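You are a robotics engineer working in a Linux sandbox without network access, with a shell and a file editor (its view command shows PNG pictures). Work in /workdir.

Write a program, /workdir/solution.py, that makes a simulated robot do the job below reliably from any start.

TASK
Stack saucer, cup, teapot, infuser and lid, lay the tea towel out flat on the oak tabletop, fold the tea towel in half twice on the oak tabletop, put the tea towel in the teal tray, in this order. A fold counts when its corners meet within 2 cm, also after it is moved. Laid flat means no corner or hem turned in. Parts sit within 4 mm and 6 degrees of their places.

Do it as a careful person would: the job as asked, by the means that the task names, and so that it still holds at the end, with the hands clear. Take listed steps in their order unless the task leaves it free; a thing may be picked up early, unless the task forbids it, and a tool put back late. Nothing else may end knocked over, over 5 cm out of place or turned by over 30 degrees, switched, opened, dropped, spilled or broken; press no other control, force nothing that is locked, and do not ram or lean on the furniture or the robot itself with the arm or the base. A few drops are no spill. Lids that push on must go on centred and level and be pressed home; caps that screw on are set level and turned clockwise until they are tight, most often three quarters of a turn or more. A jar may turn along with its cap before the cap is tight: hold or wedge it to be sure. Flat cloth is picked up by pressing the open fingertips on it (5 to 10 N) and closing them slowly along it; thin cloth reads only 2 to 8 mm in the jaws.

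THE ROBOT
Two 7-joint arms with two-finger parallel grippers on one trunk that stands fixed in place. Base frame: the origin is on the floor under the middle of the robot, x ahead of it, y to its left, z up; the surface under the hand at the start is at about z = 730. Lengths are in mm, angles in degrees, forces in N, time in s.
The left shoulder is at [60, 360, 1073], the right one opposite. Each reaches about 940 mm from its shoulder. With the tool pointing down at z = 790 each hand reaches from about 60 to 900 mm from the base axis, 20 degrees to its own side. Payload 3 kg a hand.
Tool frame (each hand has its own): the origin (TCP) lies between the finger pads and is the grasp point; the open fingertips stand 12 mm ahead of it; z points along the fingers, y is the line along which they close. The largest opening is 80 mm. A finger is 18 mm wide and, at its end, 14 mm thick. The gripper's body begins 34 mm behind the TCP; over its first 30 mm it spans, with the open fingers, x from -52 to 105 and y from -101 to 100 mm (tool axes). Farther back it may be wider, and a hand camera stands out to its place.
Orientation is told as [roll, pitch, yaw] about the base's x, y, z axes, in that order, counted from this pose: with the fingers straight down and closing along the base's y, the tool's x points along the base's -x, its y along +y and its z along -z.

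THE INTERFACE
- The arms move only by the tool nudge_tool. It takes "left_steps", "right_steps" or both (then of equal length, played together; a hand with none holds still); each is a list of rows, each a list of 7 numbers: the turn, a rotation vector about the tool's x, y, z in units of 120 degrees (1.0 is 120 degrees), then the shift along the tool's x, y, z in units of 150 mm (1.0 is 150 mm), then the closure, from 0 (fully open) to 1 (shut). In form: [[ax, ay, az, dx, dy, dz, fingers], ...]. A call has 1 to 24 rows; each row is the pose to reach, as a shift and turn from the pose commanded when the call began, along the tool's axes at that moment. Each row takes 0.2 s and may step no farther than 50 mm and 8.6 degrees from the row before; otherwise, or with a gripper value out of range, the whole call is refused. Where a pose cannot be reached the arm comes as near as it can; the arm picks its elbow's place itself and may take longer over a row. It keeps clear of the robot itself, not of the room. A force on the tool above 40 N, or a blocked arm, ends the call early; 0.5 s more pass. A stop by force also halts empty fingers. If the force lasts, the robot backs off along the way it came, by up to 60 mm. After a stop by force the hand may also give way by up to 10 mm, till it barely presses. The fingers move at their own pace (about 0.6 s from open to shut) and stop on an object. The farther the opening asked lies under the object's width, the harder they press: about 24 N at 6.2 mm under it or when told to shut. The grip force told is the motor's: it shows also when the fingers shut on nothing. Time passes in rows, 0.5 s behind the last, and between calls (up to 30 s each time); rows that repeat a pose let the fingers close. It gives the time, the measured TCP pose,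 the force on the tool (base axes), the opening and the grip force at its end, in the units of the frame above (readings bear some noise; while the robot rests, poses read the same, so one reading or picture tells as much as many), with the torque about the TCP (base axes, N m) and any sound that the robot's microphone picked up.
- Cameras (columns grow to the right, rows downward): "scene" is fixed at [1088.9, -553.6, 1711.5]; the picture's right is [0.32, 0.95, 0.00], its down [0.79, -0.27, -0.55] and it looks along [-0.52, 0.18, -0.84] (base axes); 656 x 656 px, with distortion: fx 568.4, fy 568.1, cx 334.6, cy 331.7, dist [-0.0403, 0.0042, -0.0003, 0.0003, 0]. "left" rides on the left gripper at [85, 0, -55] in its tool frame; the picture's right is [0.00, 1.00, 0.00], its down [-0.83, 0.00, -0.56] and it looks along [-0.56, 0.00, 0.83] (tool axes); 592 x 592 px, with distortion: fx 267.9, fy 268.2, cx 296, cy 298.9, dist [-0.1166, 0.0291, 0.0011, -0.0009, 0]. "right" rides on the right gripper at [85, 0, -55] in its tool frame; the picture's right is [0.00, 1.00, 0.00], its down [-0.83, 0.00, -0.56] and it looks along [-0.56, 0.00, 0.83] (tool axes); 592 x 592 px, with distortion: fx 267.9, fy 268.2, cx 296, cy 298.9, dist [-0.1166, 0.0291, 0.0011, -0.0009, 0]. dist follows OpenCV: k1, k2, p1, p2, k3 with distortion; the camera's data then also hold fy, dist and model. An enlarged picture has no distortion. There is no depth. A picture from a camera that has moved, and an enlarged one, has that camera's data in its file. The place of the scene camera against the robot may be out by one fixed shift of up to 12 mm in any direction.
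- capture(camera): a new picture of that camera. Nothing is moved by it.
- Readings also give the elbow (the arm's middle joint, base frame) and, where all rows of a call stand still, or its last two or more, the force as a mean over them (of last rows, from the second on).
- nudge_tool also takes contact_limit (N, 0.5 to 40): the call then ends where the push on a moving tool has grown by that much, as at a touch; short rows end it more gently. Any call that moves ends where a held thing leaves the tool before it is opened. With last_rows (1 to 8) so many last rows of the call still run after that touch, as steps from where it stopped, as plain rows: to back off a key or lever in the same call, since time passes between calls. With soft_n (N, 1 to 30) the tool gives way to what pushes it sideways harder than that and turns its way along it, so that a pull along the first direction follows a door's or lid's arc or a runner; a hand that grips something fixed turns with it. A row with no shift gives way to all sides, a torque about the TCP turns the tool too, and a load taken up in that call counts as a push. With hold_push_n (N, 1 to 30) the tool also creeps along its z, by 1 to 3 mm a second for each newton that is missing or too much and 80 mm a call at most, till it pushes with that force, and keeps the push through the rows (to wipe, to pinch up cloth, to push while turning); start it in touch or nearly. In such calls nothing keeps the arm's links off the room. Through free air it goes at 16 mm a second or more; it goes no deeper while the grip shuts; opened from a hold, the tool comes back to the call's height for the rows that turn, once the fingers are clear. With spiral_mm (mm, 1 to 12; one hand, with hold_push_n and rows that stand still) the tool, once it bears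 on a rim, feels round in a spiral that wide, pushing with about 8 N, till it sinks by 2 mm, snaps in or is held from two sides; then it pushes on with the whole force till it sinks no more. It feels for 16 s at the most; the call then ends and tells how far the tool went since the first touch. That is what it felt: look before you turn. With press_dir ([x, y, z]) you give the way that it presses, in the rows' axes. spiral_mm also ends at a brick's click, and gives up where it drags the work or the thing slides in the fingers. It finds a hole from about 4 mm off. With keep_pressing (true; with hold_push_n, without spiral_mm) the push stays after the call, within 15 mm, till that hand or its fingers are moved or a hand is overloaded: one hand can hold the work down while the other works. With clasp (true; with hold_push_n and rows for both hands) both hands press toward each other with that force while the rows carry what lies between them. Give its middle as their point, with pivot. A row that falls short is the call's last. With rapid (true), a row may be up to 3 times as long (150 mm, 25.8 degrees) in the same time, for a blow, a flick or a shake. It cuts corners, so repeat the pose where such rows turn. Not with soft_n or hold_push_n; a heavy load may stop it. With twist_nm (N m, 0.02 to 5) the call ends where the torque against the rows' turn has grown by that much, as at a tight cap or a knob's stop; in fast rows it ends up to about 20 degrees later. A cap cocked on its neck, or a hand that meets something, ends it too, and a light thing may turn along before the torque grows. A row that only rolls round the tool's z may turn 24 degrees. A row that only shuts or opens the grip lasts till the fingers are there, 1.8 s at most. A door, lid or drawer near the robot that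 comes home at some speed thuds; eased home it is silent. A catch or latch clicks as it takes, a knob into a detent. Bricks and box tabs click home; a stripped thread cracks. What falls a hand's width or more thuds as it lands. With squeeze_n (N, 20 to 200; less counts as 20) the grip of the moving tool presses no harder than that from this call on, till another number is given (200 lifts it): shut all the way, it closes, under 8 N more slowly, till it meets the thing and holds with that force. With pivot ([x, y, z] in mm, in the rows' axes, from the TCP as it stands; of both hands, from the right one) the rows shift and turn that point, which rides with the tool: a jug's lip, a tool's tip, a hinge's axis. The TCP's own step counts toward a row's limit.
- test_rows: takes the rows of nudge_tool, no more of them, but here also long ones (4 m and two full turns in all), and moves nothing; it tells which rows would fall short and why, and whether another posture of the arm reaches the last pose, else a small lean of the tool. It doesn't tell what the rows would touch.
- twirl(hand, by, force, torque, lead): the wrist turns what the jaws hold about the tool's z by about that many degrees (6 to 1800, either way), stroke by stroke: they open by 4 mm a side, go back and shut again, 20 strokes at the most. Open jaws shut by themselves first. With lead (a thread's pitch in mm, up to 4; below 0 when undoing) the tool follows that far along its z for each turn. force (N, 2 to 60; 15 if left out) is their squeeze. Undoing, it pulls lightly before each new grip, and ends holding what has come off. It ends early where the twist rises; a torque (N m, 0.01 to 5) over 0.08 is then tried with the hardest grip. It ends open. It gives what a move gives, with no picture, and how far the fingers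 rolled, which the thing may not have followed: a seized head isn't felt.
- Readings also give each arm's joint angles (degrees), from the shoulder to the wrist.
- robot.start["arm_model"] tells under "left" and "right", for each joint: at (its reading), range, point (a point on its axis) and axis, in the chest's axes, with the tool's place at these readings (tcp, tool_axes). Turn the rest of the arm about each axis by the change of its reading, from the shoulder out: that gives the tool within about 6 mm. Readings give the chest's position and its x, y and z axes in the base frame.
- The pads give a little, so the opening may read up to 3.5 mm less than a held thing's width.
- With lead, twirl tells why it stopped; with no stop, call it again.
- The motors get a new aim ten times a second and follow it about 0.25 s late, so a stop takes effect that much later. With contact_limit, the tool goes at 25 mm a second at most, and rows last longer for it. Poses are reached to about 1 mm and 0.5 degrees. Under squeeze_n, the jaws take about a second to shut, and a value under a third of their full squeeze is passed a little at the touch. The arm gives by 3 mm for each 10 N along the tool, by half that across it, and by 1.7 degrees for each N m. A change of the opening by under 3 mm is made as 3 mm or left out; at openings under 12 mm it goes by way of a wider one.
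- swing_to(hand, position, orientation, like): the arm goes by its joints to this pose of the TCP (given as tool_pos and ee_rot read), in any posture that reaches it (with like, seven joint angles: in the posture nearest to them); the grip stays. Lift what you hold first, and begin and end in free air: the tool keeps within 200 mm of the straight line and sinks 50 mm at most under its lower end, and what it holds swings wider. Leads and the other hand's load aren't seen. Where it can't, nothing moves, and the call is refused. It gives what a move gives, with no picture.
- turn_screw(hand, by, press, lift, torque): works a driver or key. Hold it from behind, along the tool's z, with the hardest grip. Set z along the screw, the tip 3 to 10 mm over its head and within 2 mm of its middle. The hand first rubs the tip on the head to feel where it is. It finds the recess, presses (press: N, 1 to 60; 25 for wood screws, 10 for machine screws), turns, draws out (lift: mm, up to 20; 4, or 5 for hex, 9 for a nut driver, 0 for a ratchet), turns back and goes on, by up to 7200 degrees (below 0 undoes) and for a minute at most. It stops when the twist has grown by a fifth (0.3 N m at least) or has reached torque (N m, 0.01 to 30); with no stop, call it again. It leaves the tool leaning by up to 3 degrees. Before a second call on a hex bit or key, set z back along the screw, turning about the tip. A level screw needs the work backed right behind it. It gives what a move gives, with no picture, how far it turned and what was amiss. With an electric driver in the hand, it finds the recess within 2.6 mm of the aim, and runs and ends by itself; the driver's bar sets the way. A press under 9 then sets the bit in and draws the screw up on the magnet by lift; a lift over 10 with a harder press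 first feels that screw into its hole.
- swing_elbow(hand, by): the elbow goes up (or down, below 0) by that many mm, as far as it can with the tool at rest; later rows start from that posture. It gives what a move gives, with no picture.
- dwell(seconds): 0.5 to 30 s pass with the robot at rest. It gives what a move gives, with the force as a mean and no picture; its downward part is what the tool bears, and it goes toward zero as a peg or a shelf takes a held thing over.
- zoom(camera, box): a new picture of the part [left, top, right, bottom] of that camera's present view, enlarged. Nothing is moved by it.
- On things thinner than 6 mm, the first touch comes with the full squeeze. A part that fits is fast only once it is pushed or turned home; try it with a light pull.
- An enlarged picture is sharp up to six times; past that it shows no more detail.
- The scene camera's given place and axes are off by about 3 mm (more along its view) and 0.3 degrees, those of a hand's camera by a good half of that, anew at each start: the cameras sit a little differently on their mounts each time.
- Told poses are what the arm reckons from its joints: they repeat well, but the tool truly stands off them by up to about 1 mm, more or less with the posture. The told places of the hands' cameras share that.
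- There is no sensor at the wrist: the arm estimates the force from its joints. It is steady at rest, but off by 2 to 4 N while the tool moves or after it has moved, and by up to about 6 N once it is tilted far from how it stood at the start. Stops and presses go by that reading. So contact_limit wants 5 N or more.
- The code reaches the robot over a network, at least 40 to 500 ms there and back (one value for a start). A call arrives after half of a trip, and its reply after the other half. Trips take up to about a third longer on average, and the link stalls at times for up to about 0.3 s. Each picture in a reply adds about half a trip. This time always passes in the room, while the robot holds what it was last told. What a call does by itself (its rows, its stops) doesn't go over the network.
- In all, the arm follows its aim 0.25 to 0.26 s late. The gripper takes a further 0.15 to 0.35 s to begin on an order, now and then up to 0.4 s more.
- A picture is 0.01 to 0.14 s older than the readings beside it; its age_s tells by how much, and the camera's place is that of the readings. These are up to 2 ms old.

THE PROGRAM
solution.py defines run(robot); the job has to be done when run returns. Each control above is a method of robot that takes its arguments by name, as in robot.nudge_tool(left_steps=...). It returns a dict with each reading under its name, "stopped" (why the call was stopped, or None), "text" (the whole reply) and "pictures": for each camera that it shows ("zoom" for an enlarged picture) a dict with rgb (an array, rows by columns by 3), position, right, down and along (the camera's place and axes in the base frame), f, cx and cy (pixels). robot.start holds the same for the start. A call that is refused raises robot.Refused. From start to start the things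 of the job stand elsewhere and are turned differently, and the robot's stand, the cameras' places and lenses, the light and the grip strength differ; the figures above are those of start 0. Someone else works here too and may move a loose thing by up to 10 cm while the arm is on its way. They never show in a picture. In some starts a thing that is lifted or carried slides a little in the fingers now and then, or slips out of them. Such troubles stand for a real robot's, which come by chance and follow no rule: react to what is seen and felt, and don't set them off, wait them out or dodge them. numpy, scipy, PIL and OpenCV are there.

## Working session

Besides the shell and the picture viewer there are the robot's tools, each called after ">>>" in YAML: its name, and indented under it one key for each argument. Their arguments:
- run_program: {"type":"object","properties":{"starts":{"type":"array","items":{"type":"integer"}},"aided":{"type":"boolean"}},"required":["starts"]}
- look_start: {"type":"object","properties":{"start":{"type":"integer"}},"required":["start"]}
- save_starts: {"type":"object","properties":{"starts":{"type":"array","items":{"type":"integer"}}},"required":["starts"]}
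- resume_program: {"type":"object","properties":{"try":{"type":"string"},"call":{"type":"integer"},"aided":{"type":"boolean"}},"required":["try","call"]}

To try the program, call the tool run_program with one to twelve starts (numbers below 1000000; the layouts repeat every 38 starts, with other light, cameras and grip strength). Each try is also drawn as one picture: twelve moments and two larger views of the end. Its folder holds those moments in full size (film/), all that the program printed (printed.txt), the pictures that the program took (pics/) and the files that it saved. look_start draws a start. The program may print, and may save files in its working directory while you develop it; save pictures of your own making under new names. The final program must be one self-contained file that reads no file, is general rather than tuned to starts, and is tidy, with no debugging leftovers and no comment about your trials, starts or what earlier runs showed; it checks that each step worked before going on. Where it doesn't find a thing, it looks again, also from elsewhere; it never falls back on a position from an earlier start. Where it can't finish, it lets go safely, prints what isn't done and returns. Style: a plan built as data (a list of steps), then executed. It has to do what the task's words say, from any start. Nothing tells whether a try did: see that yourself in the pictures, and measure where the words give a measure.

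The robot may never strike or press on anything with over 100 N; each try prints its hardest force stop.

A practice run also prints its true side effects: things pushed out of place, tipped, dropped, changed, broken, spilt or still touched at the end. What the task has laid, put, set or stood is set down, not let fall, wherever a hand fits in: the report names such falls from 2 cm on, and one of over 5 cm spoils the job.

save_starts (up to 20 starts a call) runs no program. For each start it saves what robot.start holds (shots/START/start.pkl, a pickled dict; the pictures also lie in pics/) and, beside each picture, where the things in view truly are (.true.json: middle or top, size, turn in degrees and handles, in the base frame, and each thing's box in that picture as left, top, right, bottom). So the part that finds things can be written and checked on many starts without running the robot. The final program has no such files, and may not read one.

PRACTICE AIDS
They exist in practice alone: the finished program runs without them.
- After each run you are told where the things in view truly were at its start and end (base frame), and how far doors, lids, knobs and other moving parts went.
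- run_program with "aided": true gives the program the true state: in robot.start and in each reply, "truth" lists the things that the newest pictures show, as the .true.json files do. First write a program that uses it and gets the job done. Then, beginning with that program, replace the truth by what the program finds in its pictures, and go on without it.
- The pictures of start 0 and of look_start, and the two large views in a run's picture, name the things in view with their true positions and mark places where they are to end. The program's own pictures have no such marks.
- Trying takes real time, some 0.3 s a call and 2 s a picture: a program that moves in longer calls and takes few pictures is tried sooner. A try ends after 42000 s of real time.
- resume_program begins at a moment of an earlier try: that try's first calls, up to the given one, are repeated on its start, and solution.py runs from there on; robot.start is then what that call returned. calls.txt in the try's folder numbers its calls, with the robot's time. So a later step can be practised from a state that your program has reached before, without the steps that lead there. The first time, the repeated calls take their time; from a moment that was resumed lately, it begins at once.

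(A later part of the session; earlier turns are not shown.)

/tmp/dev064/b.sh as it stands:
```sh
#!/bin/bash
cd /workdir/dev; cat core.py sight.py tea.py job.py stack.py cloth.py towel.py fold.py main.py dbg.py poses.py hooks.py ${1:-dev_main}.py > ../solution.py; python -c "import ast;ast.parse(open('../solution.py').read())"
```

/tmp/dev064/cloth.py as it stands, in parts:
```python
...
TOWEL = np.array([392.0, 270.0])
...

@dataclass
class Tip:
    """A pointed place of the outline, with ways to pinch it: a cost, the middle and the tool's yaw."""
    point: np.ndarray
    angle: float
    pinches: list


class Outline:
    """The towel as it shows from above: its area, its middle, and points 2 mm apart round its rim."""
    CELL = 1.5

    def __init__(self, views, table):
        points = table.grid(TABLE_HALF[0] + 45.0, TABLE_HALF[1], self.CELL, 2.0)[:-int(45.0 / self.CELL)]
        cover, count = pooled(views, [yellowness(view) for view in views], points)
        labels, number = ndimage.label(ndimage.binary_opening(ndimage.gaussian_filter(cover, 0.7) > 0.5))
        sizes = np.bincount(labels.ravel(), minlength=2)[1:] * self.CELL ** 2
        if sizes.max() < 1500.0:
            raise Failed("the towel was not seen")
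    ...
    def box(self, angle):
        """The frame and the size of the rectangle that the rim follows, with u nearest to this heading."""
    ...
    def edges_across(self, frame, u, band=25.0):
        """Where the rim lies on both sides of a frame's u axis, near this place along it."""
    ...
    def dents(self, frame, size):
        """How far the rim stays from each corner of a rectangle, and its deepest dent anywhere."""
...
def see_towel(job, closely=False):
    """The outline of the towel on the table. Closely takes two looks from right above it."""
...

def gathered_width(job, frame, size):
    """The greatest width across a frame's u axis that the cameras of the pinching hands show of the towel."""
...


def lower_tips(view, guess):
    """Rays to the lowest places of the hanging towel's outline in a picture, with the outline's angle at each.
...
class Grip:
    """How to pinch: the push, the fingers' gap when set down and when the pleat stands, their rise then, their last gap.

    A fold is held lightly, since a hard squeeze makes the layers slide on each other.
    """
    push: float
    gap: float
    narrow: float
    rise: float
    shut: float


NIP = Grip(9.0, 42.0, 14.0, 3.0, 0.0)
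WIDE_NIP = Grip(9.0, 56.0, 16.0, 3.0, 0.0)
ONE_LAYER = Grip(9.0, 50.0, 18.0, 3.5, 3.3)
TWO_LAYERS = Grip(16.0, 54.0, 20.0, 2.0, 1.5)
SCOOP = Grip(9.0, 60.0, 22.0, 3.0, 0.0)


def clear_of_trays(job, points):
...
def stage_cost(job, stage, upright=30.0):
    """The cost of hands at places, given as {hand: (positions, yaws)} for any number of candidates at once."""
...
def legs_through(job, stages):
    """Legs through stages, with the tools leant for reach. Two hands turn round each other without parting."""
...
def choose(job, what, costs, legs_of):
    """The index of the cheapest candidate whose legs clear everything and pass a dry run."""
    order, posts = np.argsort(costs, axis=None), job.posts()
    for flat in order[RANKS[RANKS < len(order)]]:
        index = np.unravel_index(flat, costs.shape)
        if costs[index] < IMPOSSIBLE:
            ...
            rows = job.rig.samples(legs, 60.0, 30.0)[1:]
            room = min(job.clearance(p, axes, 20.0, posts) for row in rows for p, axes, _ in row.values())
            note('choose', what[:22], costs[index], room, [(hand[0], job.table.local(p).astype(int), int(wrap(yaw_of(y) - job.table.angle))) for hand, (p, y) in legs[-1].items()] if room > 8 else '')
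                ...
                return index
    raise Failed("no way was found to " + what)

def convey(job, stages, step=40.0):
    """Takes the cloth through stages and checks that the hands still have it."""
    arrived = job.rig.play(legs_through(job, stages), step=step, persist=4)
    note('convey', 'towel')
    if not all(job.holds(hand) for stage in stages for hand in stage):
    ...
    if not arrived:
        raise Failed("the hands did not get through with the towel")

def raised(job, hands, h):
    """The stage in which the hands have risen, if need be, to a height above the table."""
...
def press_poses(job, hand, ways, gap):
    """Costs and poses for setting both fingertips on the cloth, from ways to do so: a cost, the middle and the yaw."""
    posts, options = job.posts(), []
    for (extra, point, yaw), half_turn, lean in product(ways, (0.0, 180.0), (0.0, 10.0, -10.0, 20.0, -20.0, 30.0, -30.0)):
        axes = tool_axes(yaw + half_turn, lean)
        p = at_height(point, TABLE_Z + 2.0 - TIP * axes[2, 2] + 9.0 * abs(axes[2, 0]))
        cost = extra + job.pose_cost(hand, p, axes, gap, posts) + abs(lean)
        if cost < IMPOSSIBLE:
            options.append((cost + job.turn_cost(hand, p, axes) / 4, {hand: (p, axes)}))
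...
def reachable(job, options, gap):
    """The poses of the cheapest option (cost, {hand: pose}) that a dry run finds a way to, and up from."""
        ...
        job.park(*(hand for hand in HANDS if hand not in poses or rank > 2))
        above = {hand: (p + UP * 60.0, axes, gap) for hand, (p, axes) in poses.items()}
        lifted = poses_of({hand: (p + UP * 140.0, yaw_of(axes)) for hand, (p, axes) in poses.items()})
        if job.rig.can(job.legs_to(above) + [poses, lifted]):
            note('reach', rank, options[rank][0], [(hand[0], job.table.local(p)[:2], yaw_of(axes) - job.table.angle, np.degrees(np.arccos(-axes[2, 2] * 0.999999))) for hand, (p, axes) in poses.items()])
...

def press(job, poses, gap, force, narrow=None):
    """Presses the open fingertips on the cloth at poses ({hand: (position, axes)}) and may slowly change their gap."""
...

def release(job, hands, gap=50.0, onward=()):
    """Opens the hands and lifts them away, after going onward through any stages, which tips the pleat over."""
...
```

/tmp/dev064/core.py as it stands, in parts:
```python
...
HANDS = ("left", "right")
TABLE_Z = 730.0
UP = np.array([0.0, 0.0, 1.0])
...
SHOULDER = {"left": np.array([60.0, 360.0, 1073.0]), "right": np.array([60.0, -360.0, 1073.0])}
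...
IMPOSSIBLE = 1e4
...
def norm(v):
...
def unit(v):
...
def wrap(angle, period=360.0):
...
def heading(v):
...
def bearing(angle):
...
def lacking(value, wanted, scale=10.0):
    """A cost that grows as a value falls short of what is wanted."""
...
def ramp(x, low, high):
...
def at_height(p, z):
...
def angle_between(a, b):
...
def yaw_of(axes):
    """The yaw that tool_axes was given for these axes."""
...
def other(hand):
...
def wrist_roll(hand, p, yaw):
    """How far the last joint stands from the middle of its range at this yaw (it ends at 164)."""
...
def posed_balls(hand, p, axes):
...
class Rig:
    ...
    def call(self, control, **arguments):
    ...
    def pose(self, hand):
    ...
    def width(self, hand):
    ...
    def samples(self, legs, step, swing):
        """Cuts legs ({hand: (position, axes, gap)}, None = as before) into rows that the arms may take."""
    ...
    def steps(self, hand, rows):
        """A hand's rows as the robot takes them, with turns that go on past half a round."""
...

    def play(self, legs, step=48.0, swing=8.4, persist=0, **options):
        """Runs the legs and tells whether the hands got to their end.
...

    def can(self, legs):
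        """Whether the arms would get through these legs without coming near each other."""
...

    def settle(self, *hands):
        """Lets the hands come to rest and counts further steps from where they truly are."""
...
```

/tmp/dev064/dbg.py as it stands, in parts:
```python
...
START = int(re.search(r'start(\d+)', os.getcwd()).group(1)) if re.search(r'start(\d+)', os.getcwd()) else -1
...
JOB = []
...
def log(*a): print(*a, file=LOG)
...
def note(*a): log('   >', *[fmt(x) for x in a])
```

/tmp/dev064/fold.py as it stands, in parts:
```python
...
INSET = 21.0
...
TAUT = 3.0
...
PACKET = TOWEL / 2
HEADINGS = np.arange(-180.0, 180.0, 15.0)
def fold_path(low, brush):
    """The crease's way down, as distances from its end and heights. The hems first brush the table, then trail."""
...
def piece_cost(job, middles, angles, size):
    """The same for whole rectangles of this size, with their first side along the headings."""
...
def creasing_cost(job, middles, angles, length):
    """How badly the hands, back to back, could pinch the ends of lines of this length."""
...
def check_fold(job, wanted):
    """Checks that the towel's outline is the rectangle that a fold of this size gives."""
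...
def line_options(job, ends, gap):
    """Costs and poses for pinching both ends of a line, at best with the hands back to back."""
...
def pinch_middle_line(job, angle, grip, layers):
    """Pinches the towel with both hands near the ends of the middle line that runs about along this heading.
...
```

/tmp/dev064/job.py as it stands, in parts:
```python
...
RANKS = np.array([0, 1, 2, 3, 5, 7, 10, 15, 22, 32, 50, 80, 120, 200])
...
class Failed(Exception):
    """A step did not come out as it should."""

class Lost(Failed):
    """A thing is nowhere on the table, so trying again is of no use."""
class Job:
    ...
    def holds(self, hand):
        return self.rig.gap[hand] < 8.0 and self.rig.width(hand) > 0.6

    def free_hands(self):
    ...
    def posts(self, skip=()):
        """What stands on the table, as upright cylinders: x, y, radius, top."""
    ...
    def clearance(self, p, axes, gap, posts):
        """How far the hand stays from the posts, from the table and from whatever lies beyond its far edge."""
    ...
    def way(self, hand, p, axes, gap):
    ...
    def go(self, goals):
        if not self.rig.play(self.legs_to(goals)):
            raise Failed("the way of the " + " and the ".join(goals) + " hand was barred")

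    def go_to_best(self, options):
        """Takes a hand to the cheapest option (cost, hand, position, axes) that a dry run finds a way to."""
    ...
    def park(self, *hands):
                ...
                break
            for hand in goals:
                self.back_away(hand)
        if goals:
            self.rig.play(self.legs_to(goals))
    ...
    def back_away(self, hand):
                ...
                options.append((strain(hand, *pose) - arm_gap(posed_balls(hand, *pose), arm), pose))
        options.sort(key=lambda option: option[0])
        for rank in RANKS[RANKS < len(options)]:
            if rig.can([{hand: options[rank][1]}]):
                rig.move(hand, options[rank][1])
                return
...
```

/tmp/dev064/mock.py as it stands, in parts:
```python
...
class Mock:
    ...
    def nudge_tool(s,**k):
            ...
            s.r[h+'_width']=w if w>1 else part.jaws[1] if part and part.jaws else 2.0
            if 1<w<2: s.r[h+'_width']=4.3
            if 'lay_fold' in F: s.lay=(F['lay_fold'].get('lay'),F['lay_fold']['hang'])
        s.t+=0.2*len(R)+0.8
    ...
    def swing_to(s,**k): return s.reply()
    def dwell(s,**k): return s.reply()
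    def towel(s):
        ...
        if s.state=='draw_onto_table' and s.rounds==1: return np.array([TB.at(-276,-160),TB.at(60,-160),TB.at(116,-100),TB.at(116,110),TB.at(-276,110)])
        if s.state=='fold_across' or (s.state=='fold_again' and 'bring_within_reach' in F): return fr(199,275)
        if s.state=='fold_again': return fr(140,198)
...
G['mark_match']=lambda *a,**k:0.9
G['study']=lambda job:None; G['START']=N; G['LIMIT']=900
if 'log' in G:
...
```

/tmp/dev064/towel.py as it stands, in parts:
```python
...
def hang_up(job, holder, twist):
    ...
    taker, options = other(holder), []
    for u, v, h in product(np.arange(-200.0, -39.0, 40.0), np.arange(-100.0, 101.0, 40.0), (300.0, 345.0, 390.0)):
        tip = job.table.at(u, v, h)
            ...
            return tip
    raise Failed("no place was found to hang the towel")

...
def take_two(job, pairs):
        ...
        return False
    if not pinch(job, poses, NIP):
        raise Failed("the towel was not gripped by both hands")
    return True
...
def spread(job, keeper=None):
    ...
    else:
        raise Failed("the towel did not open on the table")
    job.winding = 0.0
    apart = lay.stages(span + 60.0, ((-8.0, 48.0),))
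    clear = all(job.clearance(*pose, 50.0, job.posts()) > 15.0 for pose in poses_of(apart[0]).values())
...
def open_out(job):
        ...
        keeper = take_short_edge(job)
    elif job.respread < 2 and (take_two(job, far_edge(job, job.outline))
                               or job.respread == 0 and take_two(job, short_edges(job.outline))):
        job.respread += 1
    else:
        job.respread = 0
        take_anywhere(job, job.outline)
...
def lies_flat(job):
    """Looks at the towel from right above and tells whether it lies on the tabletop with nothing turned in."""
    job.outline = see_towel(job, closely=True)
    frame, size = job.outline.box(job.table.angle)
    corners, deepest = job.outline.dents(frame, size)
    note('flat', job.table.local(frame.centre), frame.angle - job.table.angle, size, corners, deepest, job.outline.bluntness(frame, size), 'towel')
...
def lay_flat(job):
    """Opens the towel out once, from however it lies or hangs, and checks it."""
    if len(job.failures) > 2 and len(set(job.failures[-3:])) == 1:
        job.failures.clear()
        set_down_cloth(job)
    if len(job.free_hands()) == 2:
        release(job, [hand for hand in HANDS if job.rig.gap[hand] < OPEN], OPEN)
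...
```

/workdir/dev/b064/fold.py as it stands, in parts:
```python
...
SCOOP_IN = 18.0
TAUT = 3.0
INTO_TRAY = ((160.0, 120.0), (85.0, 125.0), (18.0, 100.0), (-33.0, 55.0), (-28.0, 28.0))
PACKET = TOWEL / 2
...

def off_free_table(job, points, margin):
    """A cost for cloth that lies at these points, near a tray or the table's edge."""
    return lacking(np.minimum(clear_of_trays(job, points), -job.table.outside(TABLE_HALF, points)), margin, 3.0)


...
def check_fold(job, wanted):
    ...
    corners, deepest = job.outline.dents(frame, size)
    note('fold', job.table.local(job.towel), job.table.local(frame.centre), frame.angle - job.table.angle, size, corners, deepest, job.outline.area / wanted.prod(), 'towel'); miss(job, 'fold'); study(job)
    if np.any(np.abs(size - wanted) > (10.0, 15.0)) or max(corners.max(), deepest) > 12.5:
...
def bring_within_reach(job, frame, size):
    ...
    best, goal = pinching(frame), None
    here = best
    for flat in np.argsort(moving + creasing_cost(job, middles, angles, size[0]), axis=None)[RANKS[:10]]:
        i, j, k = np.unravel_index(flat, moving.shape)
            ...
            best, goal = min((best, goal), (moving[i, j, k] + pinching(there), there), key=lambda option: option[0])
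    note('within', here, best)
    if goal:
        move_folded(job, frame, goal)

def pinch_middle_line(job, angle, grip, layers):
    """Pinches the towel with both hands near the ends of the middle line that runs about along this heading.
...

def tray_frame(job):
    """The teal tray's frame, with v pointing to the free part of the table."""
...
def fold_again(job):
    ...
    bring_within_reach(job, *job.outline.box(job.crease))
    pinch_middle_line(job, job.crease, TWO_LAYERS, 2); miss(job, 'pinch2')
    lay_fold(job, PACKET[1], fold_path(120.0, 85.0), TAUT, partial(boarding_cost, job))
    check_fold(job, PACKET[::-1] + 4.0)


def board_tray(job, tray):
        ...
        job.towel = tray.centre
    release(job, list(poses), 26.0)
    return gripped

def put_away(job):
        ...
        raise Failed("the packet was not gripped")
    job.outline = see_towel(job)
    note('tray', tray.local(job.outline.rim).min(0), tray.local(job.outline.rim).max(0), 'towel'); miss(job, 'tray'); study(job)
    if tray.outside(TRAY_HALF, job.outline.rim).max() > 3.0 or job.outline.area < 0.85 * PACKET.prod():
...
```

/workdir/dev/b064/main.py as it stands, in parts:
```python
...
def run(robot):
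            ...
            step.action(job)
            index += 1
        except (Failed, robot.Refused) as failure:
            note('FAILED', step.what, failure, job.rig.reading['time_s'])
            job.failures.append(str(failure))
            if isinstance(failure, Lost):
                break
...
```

```bash
cd /workdir; cat runs/066_*/log.txt | grep -E "> press|Error" | sed -E 's/   > press //' | awk '{split($7,a,","); print a[6], $0}' | sort -n | cut -c1-90
```

```text
-33 d=331 out 17 side -7 ok [17,30,-26,170,-2,-33,39]
-33 d=363 out 19 side -2 ok [-18,29,-8,165,2,-33,12]
-31 d=350 out 15 side 11 STOPPED [46,31,-6,162,-39,-31,-16]
-31 d=366 out 16 side 10 ok [49,31,-7,160,-38,-31,-12]
-30 d=327 out 15 side 11 ok [-64,32,24,169,-7,-30,-49]
-29 d=463 out 19 side 0 ok [93,41,-39,143,-52,-29,58]
-24 d=325 out 9 side 1 ok [-36,27,24,167,24,-24,-32]
-24 d=428 out 18 side -6 ok [74,32,-8,154,13,-24,15]
-22 d=327 out 9 side -1 ok [-12,25,-14,168,-11,-22,22]
-22 d=336 out 9 side 0 ok [-37,25,9,166,8,-22,-13]
-22 d=361 out 13 side -14 ok [109,39,-49,161,-31,-22,-88]
-21 d=345 out 12 side -15 ok [110,39,-51,163,-32,-21,-82]
-21 d=366 out 0 side 0 ok [72,36,-21,128,-144,-21,-26]
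-19 d=350 out 9 side 0 STOPPED [58,25,-2,164,-1,-19,4]
-19 d=366 out 9 side 0 ok [75,28,-25,158,-42,-19,-143]
-16 d=373 out 9 side 3 ok [-58,29,32,156,47,-16,-66]
-14 d=345 out 6 side 7 STOPPED [-59,29,38,160,45,-14,-94]
-13 d=383 out 10 side -16 ok [112,39,-53,149,-74,-13,-39]
-13 d=436 out 14 side -13 ok [105,36,-38,151,-20,-13,-104]
-11 d=346 out 5 side 8 ok [-51,26,1,157,-61,-11,-16]
-9 d=363 out 8 side -17 ok [18,34,-21,152,74,-9,21]
-8 d=338 out 3 side -9 ok [12,26,-36,159,-51,-8,119]
-8 d=354 out 4 side -8 ok [1,25,-16,161,19,-8,57]
-7 d=333 out 5 side 18 STOPPED [-4,32,46,164,18,-7,72]
-7 d=350 out 6 side 18 ok [3,32,29,160,-38,-7,-60]
-5 d=325 out 0 side 0 ok [-15,21,-2,164,-12,-5,-110]
-4 d=325 out 2 side 9 ok [-41,25,33,158,68,-4,-142]
-4 d=333 out 0 side 0 ok [53,21,-3,162,-19,-4,-48]
-4 d=333 out 0 side 0 ok [55,21,2,163,11,-4,-197]
-4 d=394 out 5 side 8 ok [32,26,22,155,14,-4,-79]
-4 d=445 out 9 side -3 ok [65,29,-11,145,-47,-4,61]
-3 d=325 out 0 side 0 STOPPED [-10,22,7,160,49,-3,-93]
-3 d=336 out 0 side 9 ok [-62,24,26,162,2,-3,82]
-2 d=338 out 2 side 9 ok [-59,26,18,158,-54,-2,-46]
-2 d=345 out 0 side 0 ok [-29,22,-2,159,-31,-2,99]
-1 d=350 out 0 side 0 STOPPED [51,22,-2,159,-30,-1,-126]
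1 d=333 out 0 side 0 STOPPED [70,23,-2,157,61,1,-72]
1 d=363 out 0 side 0 ok [-19,23,-2,156,38,1,-192]
3 d=338 out 2 side -9 ok [-13,23,-16,154,-81,3,-32]
5 d=336 out 3 side -9 ok [26,32,-30,153,88,5,9]
6 d=418 out 0 side 0 ok [61,26,1,149,-2,6,101]
6 d=436 out 10 side 16 ok [2,44,39,141,-76,6,-14]
7 d=357 out -3 side 9 ok [-69,25,25,157,-17,7,72]
7 d=428 out 0 side 0 ok [53,26,4,147,-13,7,-93]
9 d=383 out 19 side -2 ok [40,27,12,141,-150,9,-33]
9 d=428 out 19 side -4 ok [37,30,14,137,-129,9,-50]
10 d=325 out -6 side -7 STOPPED [-12,20,-6,159,-34,10,-15]
10 d=350 out -7 side -7 ok [83,23,-20,156,10,10,-47]
10 d=363 out 3 side 19 ok [-101,42,42,152,-66,10,-50]
11 d=325 out -8 side -4 ok [-15,19,-2,159,-23,11,-8]
11 d=325 out -9 side -2 STOPPED [-6,19,-7,159,-2,11,-13]
12 d=336 out -8 side 5 ok [-26,20,1,157,30,12,10]
12 d=345 out 19 side -3 ok [-40,24,10,147,-154,12,-23]
12 d=366 out 9 side -1 ok [13,30,29,148,-108,12,-85]
12 d=436 out 0 side 0 STOPPED [86,28,-15,143,38,12,-11]
12 d=463 out 9 side -1 ok [28,34,23,136,-81,12,75]
13 d=357 out 0 side 0 STOPPED [-77,28,27,152,-73,13,11]
13 d=366 out -4 side -18 STOPPED [114,32,-40,154,16,13,107]
14 d=401 out -2 side -19 ok [100,29,-32,148,-18,14,-54]
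16 d=373 out -9 side -3 ok [-18,23,-12,151,3,16,-23]
16 d=418 out 19 side 2 ok [4,40,41,140,-127,16,90]
17 d=325 out 4 side -19 STOPPED [-12,20,-5,155,-89,17,-17]
17 d=366 out 0 side 0 STOPPED [9,30,34,150,-76,17,13]
17 d=418 out -2 side -9 ok [111,34,-36,144,42,17,82]
18 d=327 out -1 side 9 ok [-95,37,44,155,-78,18,-52]
19 d=418 out -8 side 4 ok [54,26,6,144,5,19,22]
20 d=338 out -7 side 18 ok [-30,20,8,154,48,20,19]
20 d=354 out 8 side -5 ok [-78,30,36,151,-105,20,116]
22 d=383 out 0 side 0 STOPPED [4,34,40,147,-77,22,3]
24 d=325 out -17 side -9 ok [-2,20,-9,154,-14,24,-13]
27 d=350 out 13 side -13 ok [15,26,33,152,-116,27,-33]
28 d=331 out -19 side 1 ok [3,22,-17,151,19,28,-191]
30 d=357 out 13 side -14 STOPPED [-80,28,38,152,-114,30,-35]
30 d=411 out -14 side 12 ok [23,30,28,140,-6,30,-142]
35 d=331 out 0 side 0 STOPPED [-95,44,55,154,-94,35,-107]
35 d=394 out -4 side 18 ok [85,27,-27,144,66,35,16]
36 d=325 out -13 side 14 ok [-95,47,56,151,-61,36,-100]
37 d=418 out -6 side -7 STOPPED [12,37,44,139,-66,37,-2]
38 d=418 out -18 side 6 ok [22,34,34,136,-24,38,33]
47 d=327 out -9 side -3 ok [-102,47,60,152,-81,47,-145]
```

```bash
cd /workdir; cat > /tmp/f1.py <<'E'
import re,glob,numpy as np
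for f in sorted(glob.glob('/workdir/runs/06[1-4]_*/log.txt')):
    L=open(f).read().split('\n'); flat=None; step=''
    for i,l in enumerate(L):
        if l.startswith('   > STEP'): step=l
        if l.startswith('   > ends') and 'again' not in step:
            flat=np.array(eval(re.search(r'TRUE(\[\[.*?\]\])',l)[1])); o=np.argsort(flat[:,0]); s='near z %s far z %s'%(flat[o[:2],2],flat[o[2:],2])
        if l.startswith('   > fold ') and flat is not None and 'again' not in step:
            C=np.array(eval(re.search(r'TRUE(\[\[.*?\]\])',l)[1]),float); a=float(re.findall(r'\] (-?[\d.]+) \[',l)[0]); on=np.array([np.cos(np.radians(a)),np.sin(np.radians(a)),0]); 
            bottom=o[2:] if on[0]>0 else o[:2]; pair={0:3,3:0,1:2,2:1}
            d=[(int((C[b]-C[pair[b]])@on),int((C[b]-C[pair[b]])@np.cross([0,0,1],on))) for b in bottom]
            print(f[14:26],s,'onward %4d'%a,'bottom short by',d,'z',C[:,2].astype(int)); flat=None
E
python /tmp/f1.py
```

```text
061_start3/l near z [1 3] far z [1 3] onward -180 bottom short by [(5, -1), (5, 0)] z [5 1 1 1]
061_start3/l near z [1 1] far z [5 1] onward  -39 bottom short by [(2, 0), (6, -4)] z [1 4 1 1]
062_start457 near z [1 1] far z [3 3] onward -179 bottom short by [(0, 0), (2, 0)] z [1 1 5 5]
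062_start458 near z [1 1] far z [1 3] onward    0 bottom short by [(4, 0), (6, 1)] z [2 3 1 1]
062_start463 near z [2 1] far z [1 2] onward   14 bottom short by [(4, 2), (4, 8)] z [1 2 1 1]
062_start463 near z [1 1] far z [1 1] onward   15 bottom short by [(8, 2), (6, 0)] z [5 1 3 8]
062_start465 near z [1 1] far z [1 1] onward  -89 bottom short by [(1, -2), (6, -7)] z [3 2 1 2]
063_start495 near z [1 1] far z [1 1] onward -180 bottom short by [(5, 0), (4, 0)] z [2 2 1 1]
063_start517 near z [1 1] far z [1 1] onward -179 bottom short by [(6, -5), (4, -7)] z [3 2 1 1]
063_start528 near z [1 1] far z [11  1] onward -179 bottom short by [(5, -6), (4, -8)] z [14  1  1  9]
064_start533 near z [1 1] far z [1 1] onward   15 bottom short by [(4, -3), (-1, 0)] z [28  3  1  1]
064_start533 near z [1 1] far z [3 1] onward    0 bottom short by [(5, -2), (6, -3)] z [2 2 1 1]
064_start534 near z [1 2] far z [4 1] onward    0 bottom short by [(2, 1), (7, 0)] z [1 1 3 4]
064_start539 near z [1 3] far z [14  1] onward   15 bottom short by [(7, -1), (2, -1)] z [1 1 3 4]
064_start540 near z [2 9] far z [2 3] onward   14 bottom short by [(5, -9), (0, -10)] z [ 4 12  1  1]
064_start542 near z [1 2] far z [19  4] onward    0 bottom short by [(17, -15), (6, 0)] z [1 3 1 1]
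064_start547 near z [1 1] far z [1 1] onward    0 bottom short by [(2, -1), (3, -4)] z [1 3 4 3]
064_start558 near z [1 1] far z [1 4] onward  -50 bottom short by [(4, -4), (183, 137)] z [1 3 1 1]
064_start564 near z [1 1] far z [3 1] onward    0 bottom short by [(6, 6), (3, 2)] z [3 1 3 3]
064_start564 near z [1 3] far z [1 1] onward    0 bottom short by [(4, -11), (9, -13)] z [6 2 5 4]
```

```bash
cd /workdir; for r in 064_start533 064_start534 064_start539 064_start540 064_start547 064_start564 063_start495 063_start517 063_start528; do echo == $r; awk '/STEP fold the tea towel in half again/{on=1;next} /STEP/{on=0} on && /MISS/' runs/$r/log.txt | sed -E 's/   > MISS //; s/ t [0-9.]+$//; s/, /,/g' | grep -v -E "^(slid|brush)" | cut -c1-110; done
```

```text
== 064_start533
pinch2 [[-4,-119,2],[-4,120,2],[6,129,1],[2,-130,1]] f1 [13,13] max 259 top 26 w [3.7,2.2]
hang [[22,9,22],[29,-12,21],[-8,-39,1],[-43,42,1]] f1 [76,50] max 91 top 158 w [3.7,2.2]
down [[3,48,1],[9,51,1],[49,-45,1],[-60,-53,1]] f1 [119,104] max 124 top 46 w [4.0,2.2]
fold [[3,49,1],[9,51,1],[49,-45,1],[-60,-54,1]] f1 [120,104] max 124 top 44 w []
pinch2 [[-3,-119,2],[-1,122,2],[4,120,1],[1,-122,1]] f1 [5,5] max 244 top 21 w [3.7,4.0]
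hang [[14,0,25],[-17,-2,20],[-10,3,18],[13,0,21]] f1 [4,9] max 31 top 162 w [3.7,4.0]
down [[14,-3,1],[-11,0,1],[-8,4,1],[6,0,2]] f1 [9,5] max 25 top 34 w [3.7,4.0]
fold [[11,-2,1],[-8,-1,1],[-7,2,1],[4,1,2]] f1 [8,3] max 19 top 21 w []
== 064_start534
pinch2 [[5,-119,1],[0,122,1],[-3,116,3],[-2,-120,4]] f1 [7,7] max 241 top 22 w [3.6,3.8]
hang [[6,1,19],[-10,2,17],[-13,-1,23],[16,-2,22]] f1 [11,7] max 29 top 161 w [3.6,3.8]
down [[0,4,2],[-6,1,4],[-6,-1,6],[12,-4,1]] f1 [14,3] max 19 top 35 w [3.6,3.8]
fold [[0,3,2],[-7,2,4],[-6,0,6],[12,-5,1]] f1 [14,3] max 20 top 19 w []
== 064_start539
pinch2 [[3,121,1],[0,-123,1],[-1,-121,3],[-2,123,4]] f1 [7,3] max 245 top 23 w [4.0,4.3]
hang [[4,6,22],[3,-9,23],[3,-22,28],[-10,25,22]] f1 [24,14] max 49 top 159 w [4.0,4.3]
down [[-9,5,1],[9,0,2],[14,-3,1],[-13,-1,5]] f1 [8,6] max 27 top 31 w [4.0,4.3]
fold [[-5,3,1],[2,2,1],[7,0,1],[-5,-4,7]] f1 [9,5] max 14 top 22 w []
== 064_start540
pinch2 [[0,123,4],[-6,-118,10],[-4,-132,1],[10,126,1]] f1 [11,17] max 258 top 23 w [2.3,2.3]
hang [[10,44,20],[-24,35,30],[-75,4,1],[88,-84,1]] f1 [151,66] max 185 top 160 w [2.0,2.3]
down [[29,86,1],[18,79,9],[-64,-43,4],[17,-122,1]] f1 [208,148] max 208 top 36 w [2.0,2.3]
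fold [[29,86,1],[18,79,10],[-65,-43,3],[17,-123,1]] f1 [209,148] max 209 top 36 w []
== 064_start547
pinch2 [[-2,121,1],[5,-122,3],[2,-120,4],[-4,122,3]] f1 [3,4] max 244 top 22 w [3.8,4.2]
hang [[0,8,17],[3,5,19],[-1,-24,24],[-3,11,21]] f1 [6,30] max 35 top 158 w [3.8,4.2]
down [[-7,1,2],[-3,4,1],[15,-3,1],[-6,-2,4]] f1 [4,19] max 22 top 31 w [3.8,3.8]
fold [[-1,-3,4],[-10,9,1],[7,2,1],[4,-7,4]] f1 [6,18] max 21 top 23 w []
== 064_start564
pinch2 [[1,123,2],[3,-122,1],[-2,-118,2],[-2,117,2]] f1 [7,6] max 245 top 30 w [3.5,4.5]
hang [[3,0,11],[-1,-2,9],[-4,0,24],[2,2,22]] f1 [11,15] max 15 top 160 w [3.5,4.2]
down [[-4,-3,2],[-8,-2,3],[-1,4,6],[13,1,1]] f1 [18,10] max 21 top 32 w [3.5,4.5]
fold [[-4,-3,2],[-9,-1,3],[0,3,6],[13,1,1]] f1 [18,10] max 22 top 20 w []
== 063_start495
pinch2 [[-2,-116,2],[-2,117,2],[1,116,1],[2,-117,1]] f1 [5,4] max 235 top 22 w [3.9,4.3]
hang [[-2,-10,22],[-1,12,24],[2,7,19],[1,-9,18]] f1 [5,8] max 22 top 158 w [3.9,4.3]
down [[11,-3,1],[-5,-2,3],[-4,2,2],[-2,3,1]] f1 [13,5] max 16 top 32 w [3.5,4.7]
fold [[10,-3,1],[-6,-2,3],[-4,2,2],[-1,3,1]] f1 [13,5] max 16 top 19 w []
== 063_start517
thin [[-7,120,1],[-4,-117,3],[7,-136,1],[5,133,1]] f1 [18,22] max 269 top 24 w [2.3,3.4]
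smoothed [[-9,137,2],[3,-133,2],[9,-139,1],[-3,135,1]] f1 [7,8] max 277 top 12 w []
pinch2 [[-3,119,3],[-1,-113,4],[3,-121,1],[1,115,1]] f1 [5,10] max 240 top 26 w [8.0,5.3]
hang [[18,-1,22],[-13,4,30],[-13,4,21],[8,-6,19]] f1 [11,9] max 31 top 159 w [4.6,5.3]
down [[5,0,1],[1,5,5],[-4,3,3],[-2,-7,2]] f1 [10,6] max 12 top 34 w [4.6,5.7]
fold [[5,-1,1],[0,4,5],[-3,4,3],[-2,-7,2]] f1 [10,3] max 11 top 17 w []
== 063_start528
thin [[-2,-112,13],[-4,117,1],[1,112,1],[4,-118,8]] f1 [10,7] max 235 top 24 w [2.7,3.8]
smoothed [[1,-132,13],[-6,139,2],[-3,131,1],[8,-138,8]] f1 [10,9] max 276 top 13 w []
thin [[1,-113,13],[-6,119,2],[-3,113,1],[7,-119,9]] f1 [9,6] max 238 top 23 w [2.4,4.1]
smoothed [[3,-130,12],[-5,138,2],[-4,126,1],[7,-135,7]] f1 [8,12] max 273 top 13 w []
```

```bash
cd /workdir/dev; python - <<'E'
import re
def sub(f, a, b, n=1):
    s=open(f).read(); assert s.count(a)>=1, (f,a); assert n!=1 or s.count(a)==1,(f,a,s.count(a)); open(f,'w').write(s.replace(a,b))

# ---- core
s=open('core.py').read()
i=s.index('    def play(self'); j=s.index('    def can(self')
s=s[:i]+'''    def near(self, row, slack):
        """Whether the hands stand within so many mm of a row's poses, and a third as many degrees."""
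        return all(norm(self.pose(hand)[0] - p) < slack and angle_between(self.pose(hand)[1], axes) < slack / 3.0
                   for hand, (p, axes, _) in row.items())

    def play(self, legs, step=48.0, swing=8.4, persist=0, slack=15.0, **options):
        """Runs the legs and tells whether the hands got to their end.

        A call ends early where soft cloth shifts in the fingers as if it were lost, or where a row falls a little
        short; persist goes on so many times.
        """
        rows = self.samples(legs, step, swing)
        while rows:
            part, rows = rows[:21], rows[21:]
            reply = self.call("nudge_tool", **{hand + "_steps": self.steps(hand, part) for hand in part[0]}, **options)
            lost = re.search(r"row (\\d+).*left the tool", reply["stopped"] or "")
            short = re.search(r"as far as the arm can: row (\\d+)", reply["text"])
            exact = self.near(part[-1], 15.0) and not (reply["stopped"] or short or "hold_push_n" in options)
            for hand, (p, axes, gap) in part[-1].items():
                self.aim[hand], self.gap[hand] = (p, axes) if exact else self.pose(hand), gap
            if reply["stopped"] or not self.near(part[-1], slack):
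                done = min(int((lost or short or (0, 1))[1]), len(part))
                if not (persist and (lost or short and not reply["stopped"] and self.near(part[done - 1], 30.0))):
                    return False
                rows, persist = part[done - bool(lost):] + rows, persist - 1
        return True

'''+s[j:]
s=s.replace('''    def settle(self, *hands):''','''    def raise_elbows(self, *hands):
        """Brings elbows that have drifted sideways back up, where the plans expect them."""
        for hand in hands:
            if norm(self.reading[hand + "_elbow"] - posed_balls(hand, *self.aim[hand])[ELBOW]) > 45.0:
                self.call("swing_elbow", hand=hand, by=120.0)

    def settle(self, *hands):''')
s=s.replace('LEANS = ','ELBOW = 8\nLEANS = ')
open('core.py','w').write(s)

# ---- job
sub('job.py','''class Lost(Failed):''','''class Stuck(Failed):
    """The arms find no way to go on from where they are."""


class Lost(Failed):''')
sub('job.py','self.rig.gap[hand] < 8.0 and','self.rig.gap[hand] < 13.0 and')
sub('job.py','''            for hand in goals:
                self.back_away(hand)
''','''            self.rig.raise_elbows(*HANDS)
            for hand in self.free_hands():
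                self.back_away(hand)
''')
sub('job.py','''            self.rig.play(self.legs_to(goals))
        for hand, (p, axes, _) in goals.items():
            if norm(self.rig.aim[hand][0] - p) > 200.0:
                raise Failed(''','''            self.rig.play(self.legs_to(goals), persist=3)
        for hand, (p, axes, _) in goals.items():
            if norm(self.rig.aim[hand][0] - p) > 200.0:
                raise Stuck(''')
sub('job.py','''        if not self.rig.play(self.legs_to(goals)):
            raise Failed(''','''        if not self.rig.play(self.legs_to(goals), persist=2):
            raise Stuck(''')

# ---- cloth
s=open('cloth.py').read()
i=s.index('def gathered_width'); j=s.index('def lower_tips'); s=s[:i]+s[j:]
open('cloth.py','w').write(s)
sub('cloth.py','''    """How to pinch: the push, the fingers' gap when set down and when the pleat stands, their rise then, their last gap.

    A fold is held lightly, since a hard squeeze makes the layers slide on each other.
    """
    push: float
    gap: float
    narrow: float
    rise: float
    shut: float


NIP = Grip(9.0, 42.0, 14.0, 3.0, 0.0)
WIDE_NIP = Grip(9.0, 56.0, 16.0, 3.0, 0.0)
ONE_LAYER = Grip(9.0, 50.0, 18.0, 3.5, 3.3)
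TWO_LAYERS = Grip(16.0, 54.0, 20.0, 2.0, 1.5)
SCOOP = Grip(9.0, 60.0, 22.0, 3.0, 0.0)
''','''    """How to pinch: the push, the fingers' gap when set down and when the pleat stands, and their rise then.

    They close through the gaps in shut only till they bear on the pleat, since a hard squeeze makes layers slide on
    each other. A pleat that reads thinner than least has not taken every layer.
    """
    push: float
    gap: float
    narrow: float
    rise: float
    shut: tuple
    least: float = 0.6


NIP = Grip(9.0, 42.0, 14.0, 3.0, (0.0,))
WIDE_NIP = Grip(9.0, 56.0, 16.0, 3.0, (0.0,))
ONE_LAYER = Grip(9.0, 50.0, 18.0, 3.5, (3.3,))
TWO_LAYERS = Grip(16.0, 54.0, 20.0, 2.0, (1.5,), 2.9)
SCOOP = Grip(9.0, 60.0, 22.0, 3.0, (12.0, 8.6, 5.3, 2.0), 2.9)
''')
sub('cloth.py','''    order, posts = np.argsort(costs, axis=None), job.posts()
''','''    order, posts = np.argsort(costs, axis=None), job.posts()
    job.rig.raise_elbows(*HANDS)
''')
sub('cloth.py','''room = min(job.clearance(p, axes, 20.0, posts) for row in rows for p, axes, _ in row.values())''','''room = min((job.clearance(p, axes, 20.0, posts) for row in rows for p, axes, _ in row.values()), default=np.inf)''')
sub('cloth.py','raise Failed("no way was found to " + what)','raise Stuck("no way was found to " + what)')
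sub('cloth.py','step=step, persist=4)\n    note(','step=step, persist=4, slack=28.0)\n    note(')
sub('cloth.py','raise Failed("the hands did not get through with the towel")','raise Stuck("the hands did not get through with the towel")')
sub('cloth.py','''    """Costs and poses for setting both fingertips on the cloth, from ways to do so: a cost, the middle and the yaw."""
''','''    """Costs and poses for setting both fingertips on the cloth, from ways to do so: a cost, the middle and the yaw.

    Close to its shoulder an arm is folded and chatters as it presses, the more so with the tool upright.
    """
''')
sub('cloth.py','''        cost = extra + job.pose_cost(hand, p, axes, gap, posts) + abs(lean)
''','''        folded = ramp(450.0 - norm((p - SHOULDER[hand])[:2]), 0.0, 70.0)
        cost = extra + job.pose_cost(hand, p, axes, gap, posts) + abs(lean) + folded * (20.0 if lean else 45.0)
''')
s=open('cloth.py').read()
i=s.index('def press(job'); j=s.index('def release(')
s=s[:i]+'''def above(poses, gap):
    return {hand: (p + UP * 60.0, axes, gap) for hand, (p, axes) in poses.items()}


def press(job, poses, gap, force, narrow=None):
    """Presses the open fingertips on the cloth at poses ({hand: (position, axes)}) and may slowly change their gap."""
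    rig, job.outline = job.rig, None
    job.go(above(poses, gap))
    rig.play([{hand: (p + UP * h,) for hand, (p, _) in poses.items()} for h in (16.0, 9.0, 5.0)], step=24.0)
    downs = {hand: -axes[2] for hand, (_, axes) in poses.items()}
    alike = np.ptp(list(downs.values()), axis=0).max() < 0.2
    for hands in [list(poses)] if alike else [[hand] for hand in poses]:
        down = [float(x) for x in unit(sum(downs[hand] for hand in hands))]
        for rest in (6, 2, 2):
            legs = [dict(dict.fromkeys(hands, ()), rows=rest)]
            if narrow:
                legs.append(dict(dict.fromkeys(hands, (None, None, narrow)), rows=int(abs(gap - narrow) / 4.0)))
            rig.play(legs, persist=2, hold_push_n=force, press_dir=down)
            if "passed its limit" not in (rig.reading["stopped"] or ""):
                break
            rig.gap.update({hand: rig.width(hand) for hand in hands})


def pinch(job, poses, grip):
    """Gathers a pleat at poses, takes the pressure off and closes on it. Tells whether every hand has it."""
    rig = job.rig
    job.cornered -= set(poses)
    press(job, poses, grip.gap, grip.push, grip.narrow)
    note('gathered', 'towel')
    rig.play([dict({hand: (rig.aim[hand][0] + UP * (grip.rise + 0.45 * grip.push),) for hand in poses}, rows=2)], persist=1)
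    rig.settle(*poses)
    for gap in grip.shut:
        rig.play([dict(dict.fromkeys(poses, (None, None, gap)), rows=3 if gap == grip.shut[0] else 1), dict.fromkeys(poses, ())], persist=2)
        note('pinch', gap, [(rig.width(hand), rig.reading[hand + '_finger_force']) for hand in poses], 'towel')
        if all(rig.reading[hand + "_finger_force"] > 3.0 for hand in poses):
            break
    return all(rig.width(hand) > grip.least for hand in poses)


'''+s[j:]
s=s.replace('''        above = {hand: (p + UP * 60.0, axes, gap) for hand, (p, axes) in poses.items()}
''','').replace('job.legs_to(above) +','job.legs_to(above(poses, gap)) +')
open('cloth.py','w').write(s)

# ---- towel
sub('towel.py','np.arange(-100.0, 101.0, 40.0), (300.0, 345.0, 390.0))','np.arange(-100.0, 261.0, 40.0), (300.0, 345.0, 390.0))')
sub('towel.py','''    options.sort(key=lambda option: option[0])
    for rank in RANKS[RANKS < len(options)]:
        tip = options[rank][1]''','''    options.sort(key=lambda option: option[0])
    job.rig.raise_elbows(holder)
    for rank in RANKS[RANKS < len(options)]:
        tip = options[rank][1]''')
sub('towel.py','raise Failed("no place was found to hang the towel")','raise Stuck("no place was found to hang the towel")')
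sub('towel.py','''    if not pinch(job, poses, NIP):
        raise Failed("the towel was not gripped by both hands")''','''    job.respread += 1
    if not pinch(job, poses, NIP):
        raise Failed("the towel was not gripped by both hands")''')
sub('towel.py','''    elif job.respread < 2 and (take_two(job, far_edge(job, job.outline))
                               or job.respread == 0 and take_two(job, short_edges(job.outline))):
        job.respread += 1
    else:
''','''    elif not (job.respread < 2 and take_two(job, far_edge(job, job.outline))
              or job.respread == 0 and take_two(job, short_edges(job.outline))):
''')
sub('towel.py','''            break
    else:
        raise Failed("the towel did not open on the table")''','''            break
        convey(job, lay.stages(span - 6.0, SPREAD[2::-1]))
    else:
        raise Failed("the towel did not open on the table")''')
sub('towel.py','''    if len(job.failures) > 2 and len(set(job.failures[-3:])) == 1:
        job.failures.clear()
        set_down_cloth(job)
''','''    stuck = sum(isinstance(failure, Stuck) for failure in job.failures[-2:]) == 2
    if stuck or len(job.failures) > 3 or job.crease is not None:
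        job.failures, job.crease = [], None
        set_down_cloth(job)
''')
sub('main.py','''        except (Failed, robot.Refused) as failure:
            note('FAILED', step.what, failure, job.rig.reading['time_s'])
            job.failures.append(str(failure))
''','''        except Exception as failure:
            note('FAILED', step.what, failure, job.rig.reading['time_s']); crash(failure)
            job.failures.append(failure)
''')
sub('main.py','''            index += 1
''','''            index = again(job, index + 1, tries)
''')

# ---- fold
s=open('fold.py').read()
i=s.index('def pinch_middle_line'); j=s.index('def tray_frame')
s=s[:i]+'''def plan_fold(job, hang, path, outlook):
    """Chooses how the hands, as they stand, lay down a towel that hangs so far; outlook gives the costs of what follows."""
    aim = job.rig.aim
    line = aim["right"][0] - aim["left"][0]
    span = norm(line)
    grid = np.meshgrid(np.arange(-260.0, 201.0, 20.0), np.arange(-160.0, 141.0, 20.0), HEADINGS, (1.0, -1.0))
    u, v, angle, side = (x.ravel() for x in grid)
    grips = [yaw_of(aim[hand][1]) - heading(line) for hand in HANDS]
    lays = Lays(*job.table.at(u, v).T[:2], job.table.angle + angle, side, *grips)
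    turned = np.abs(wrap(lays.angle - heading(line)))
    costs = turned / 6.0 + norm(lays.at(0.0, path[0][0]) - at_height(aim["left"][0] + line / 2, TABLE_Z)) / 25.0
    costs += piece_cost(job, lays.at(0.0, (path[1][0] - 10.0) / 2), lays.angle, (span + 2 * INSET, path[1][0] + 10.0))
    best = np.flatnonzero((costs < 100.0) & (turned < 125.0))
    lays = lays[best]
    stages = lays.stages(span, path)
    costs = costs[best] + sum(stage_cost(job, stages[i], upright) for i, upright in ((0, 50.0), (2, 50.0), (4, 150.0), (5, 10.0))) / 2
    for hand in HANDS:
        roll = wrist_roll(hand, *stages[0][hand]) - wrist_roll(hand, aim[hand][0], yaw_of(aim[hand][1]))
        costs += IMPOSSIBLE * (np.abs(roll) > 170.0)
    costs += outlook(lays.at(0.0, hang / 2 - 16.0), lays.onward())
    lift = raised(job, HANDS, path[0][1] + 5.0)
    return lays[choose(job, "lay the fold down", costs, lambda index: legs_through(job, [lift] + lays[index].stages(span, path)))]


def lay_fold(job, lay, path, pull):
    """Lifts the pinched line, pulling it taut by so much, till both halves hang together, and lays them down."""
    line = job.rig.aim["right"][0] - job.rig.aim["left"][0]
    lift = {hand: (p + unit(line) * side * pull / 2, yaw)
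            for side, (hand, (p, yaw)) in zip((-1, 1), raised(job, HANDS, path[0][1] + 5.0).items())}
    *stages, tipping = lay.stages(norm(line) + pull, path)
    convey(job, [lift], step=30.0); miss(job, 'hang', lay.onward())
    convey(job, stages, step=28.0); miss(job, 'down', lay.onward())
    release(job, HANDS, 24.0, [tipping])


def fold(job, angle, way, outlook):
    """Folds the towel on the middle line that runs about along a heading, and checks the outline that this gives.

    A pleat that has not taken every layer is smoothed out and made again with a harder push.
    """
    grip = way.grip
    for push in grip.push + np.array([0.0, 5.0, 8.0]):
        frame, size = job.outline.box(angle)
        reach = size[0] / 2 - INSET
        ends = [frame.at(u, job.outline.edges_across(frame, u * 0.8).mean()) for u in (-reach, reach)]
        note('ends', [job.table.local(e) for e in ends], 'towel')
        poses = reachable(job, line_options(job, ends, grip.gap), grip.gap)
        job.go(above(poses, grip.gap))
        lay = plan_fold(job, way.size[0], way.path, outlook)
        back = bearing(heading(poses["right"][0] - poses["left"][0]) + 90.0 * lay.side)
        poses = {hand: (p + back * way.allowance, axes) for hand, (p, axes) in poses.items()}
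        if pinch(job, poses, replace(grip, push=push)):
            break
        miss(job, 'thin')
        release(job, HANDS, grip.narrow)
        press(job, poses, grip.narrow, push, grip.gap + 6.0)
        release(job, HANDS, grip.gap + 6.0)
        job.outline = see_towel(job, closely=True); miss(job, 'smoothed')
    else:
        raise Failed("the towel's middle line was not gripped")
    miss(job, 'pinched', heading(-back))
    job.crease = float(lay.onward())
    lay_fold(job, lay, way.path, way.pull)
    job.towel = lay.at(0.0, way.size[0] / 2 - 16.0)
    job.outline = see_towel(job, closely=True)
    check_fold(job, way.size)


def fold_across(job):
    """Folds the flat towel so that its short edges meet, at best with its far end on top, since that may curl up."""
    def outlook(middles, creases):
        return np.minimum(creasing_cost(job, middles, creases, PACKET[0]), 80.0) + 10.0 * bearing(creases) @ job.table.u + 10.0

    fold(job, job.table.angle + 90.0, FIRST_FOLD, outlook)


'''+s[j:]
s=s.replace('''    pinch_middle_line(job, job.crease, TWO_LAYERS, 2); miss(job, 'pinch2')
    lay_fold(job, PACKET[1], fold_path(120.0, 85.0), TAUT, partial(boarding_cost, job))
    check_fold(job, PACKET[::-1] + 4.0)
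''','''    fold(job, job.crease, SECOND_FOLD, partial(boarding_cost, job))
''').replace('check_fold(job, PACKET[::-1] + 4.0)','check_fold(job, SECOND_FOLD.size)')
s=s.replace('TAUT = 3.0\n','').replace('(18.0, 100.0), (-33.0, 55.0), (-28.0, 28.0))','(18.0, 100.0), (-43.0, 55.0), (-39.0, 28.0))')
s=s.replace('''def off_free_table(''','''@dataclass
class Fold:
    """How a fold is made: the grip, the way down, the size that it gives, and how taut the crease is pulled.

    The half that comes to lie below takes the longer way round the bend, so the pinch leaves it an allowance.
    """
    grip: Grip
    path: tuple
    size: np.ndarray
    pull: float
    allowance: float


FIRST_FOLD = Fold(ONE_LAYER, fold_path(194.0, 55.0), TOWEL / (2, 1) + 4.0, 0.0, 2.2)
SECOND_FOLD = Fold(TWO_LAYERS, fold_path(120.0, 85.0), PACKET[::-1] + 4.0, 3.0, 4.0)


def off_free_table(''')
s=s.replace('''    return lacking(np.minimum(clear_of_trays(job, points), -job.table.outside(TABLE_HALF, points)), margin, 3.0)
''','''    room = np.minimum(clear_of_trays(job, points), -job.table.outside(TABLE_HALF, points))
    return lacking(room, margin, 3.0) + lacking(job.tray.outside(TRAY_HALF, points), 2.0 * margin, 5.0)
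''')
s=s.replace('''    here = best
''','').replace("    note('within', here, best)\n","    note('within', best)\n")
s=s.replace("corners, deepest, job.outline.area / wanted.prod(), 'towel')","corners, deepest, job.outline.area / wanted.prod(), np.ptp(job.outline.edges_across(frame, 30.0 - size[0] / 2, 15.0)), 'towel')")
s=s.replace('''    job.outline = see_towel(job)
    note('tray', tray.local(job.outline.rim).min(0), tray.local(job.outline.rim).max(0), 'towel')''','''    job.outline = see_towel(job, closely=True)
    frame, size = job.outline.box(tray.angle - 90.0)
    note('tray', tray.local(job.outline.rim).min(0)[:2], tray.local(job.outline.rim).max(0)[:2], size, *job.outline.dents(frame, size), 'towel')''')
s=s.replace('''    release(job, list(poses), 26.0)
    return gripped''','''    release(job, list(poses), 26.0)
    return gripped''')
open('fold.py','w').write(s)
E
cat > hooks.py <<'E'

WALL = time.time()
CAP = [55, 75]
CYCLE = [0]
LOOP = True
def begin(job): JOB.append(job); vary()
def go_on(job, step):
    note('STEP', step.what, job.rig.reading['time_s'], int(time.time() - WALL))
    return time.time() - WALL < CAP[step.action is not lay_flat] * 60
def study(job): pass
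def crash(failure):
    if not isinstance(failure, Failed):
        import traceback; log(traceback.format_exc())
def vary():
    global SCOOP, SCOOP_IN
    b = (START + CYCLE[0]) % 2
    SCOOP, SCOOP_IN = (replace(SCOOP, gap=46.0, narrow=18.0), 11.0) if b else (replace(SCOOP, gap=60.0, narrow=22.0), 18.0)
    note('VARIANT', 'AB'[b])
def again(job, index, tries):
    if index == len(PLAN) and LOOP and START >= 0:
        note('DONE', job.rig.reading['time_s']); CYCLE[0] += 1; vary(); tries[:] = [0] * len(PLAN)
        return 6
    return index
E
sed -i "s/F\['lay_fold'\].get('lay'),F\['lay_fold'\]\['hang'\]/F['lay_fold'].get('lay'),0/; s/G\['START'\]=N;/G['START']=N; G['LOOP']=False;/" mock.py
python - <<'E'
s=open('/workdir/dev/mock.py').read()
s=s.replace("if 1<w<2: s.r[h+'_width']=4.3","if 1<w<2.5: s.r[h+'_width']=4.3\n            s.r[h+'_elbow']=G['posed_balls'](h,p,a)[8].tolist(); s.r[h+'_finger_force']=0.")
s=s.replace("    def dwell(s,**k)","    def swing_elbow(s,**k): return s.reply()\n    def dwell(s,**k)")
s=s.replace("(s.state=='fold_again' and 'bring_within_reach' in F)","(s.state=='fold_again' and 'bring_within_reach' in F)")
open('/workdir/dev/mock.py','w').write(s)
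E
cd /workdir; bash dev/b.sh; cd /tmp; python /workdir/dev/mock.py 3 & python /workdir/dev/mock.py 4; wait
```

```text
   > FAILED lay the tea towel out flat a corner or hem of the towel is turned in 298.20
3 state put_away sim s 501 calls 275 cpu 30
   > FAILED lay the tea towel out flat a corner or hem of the towel is turned in 306.40
4 state put_away sim s 539 calls 286 cpu 32
```

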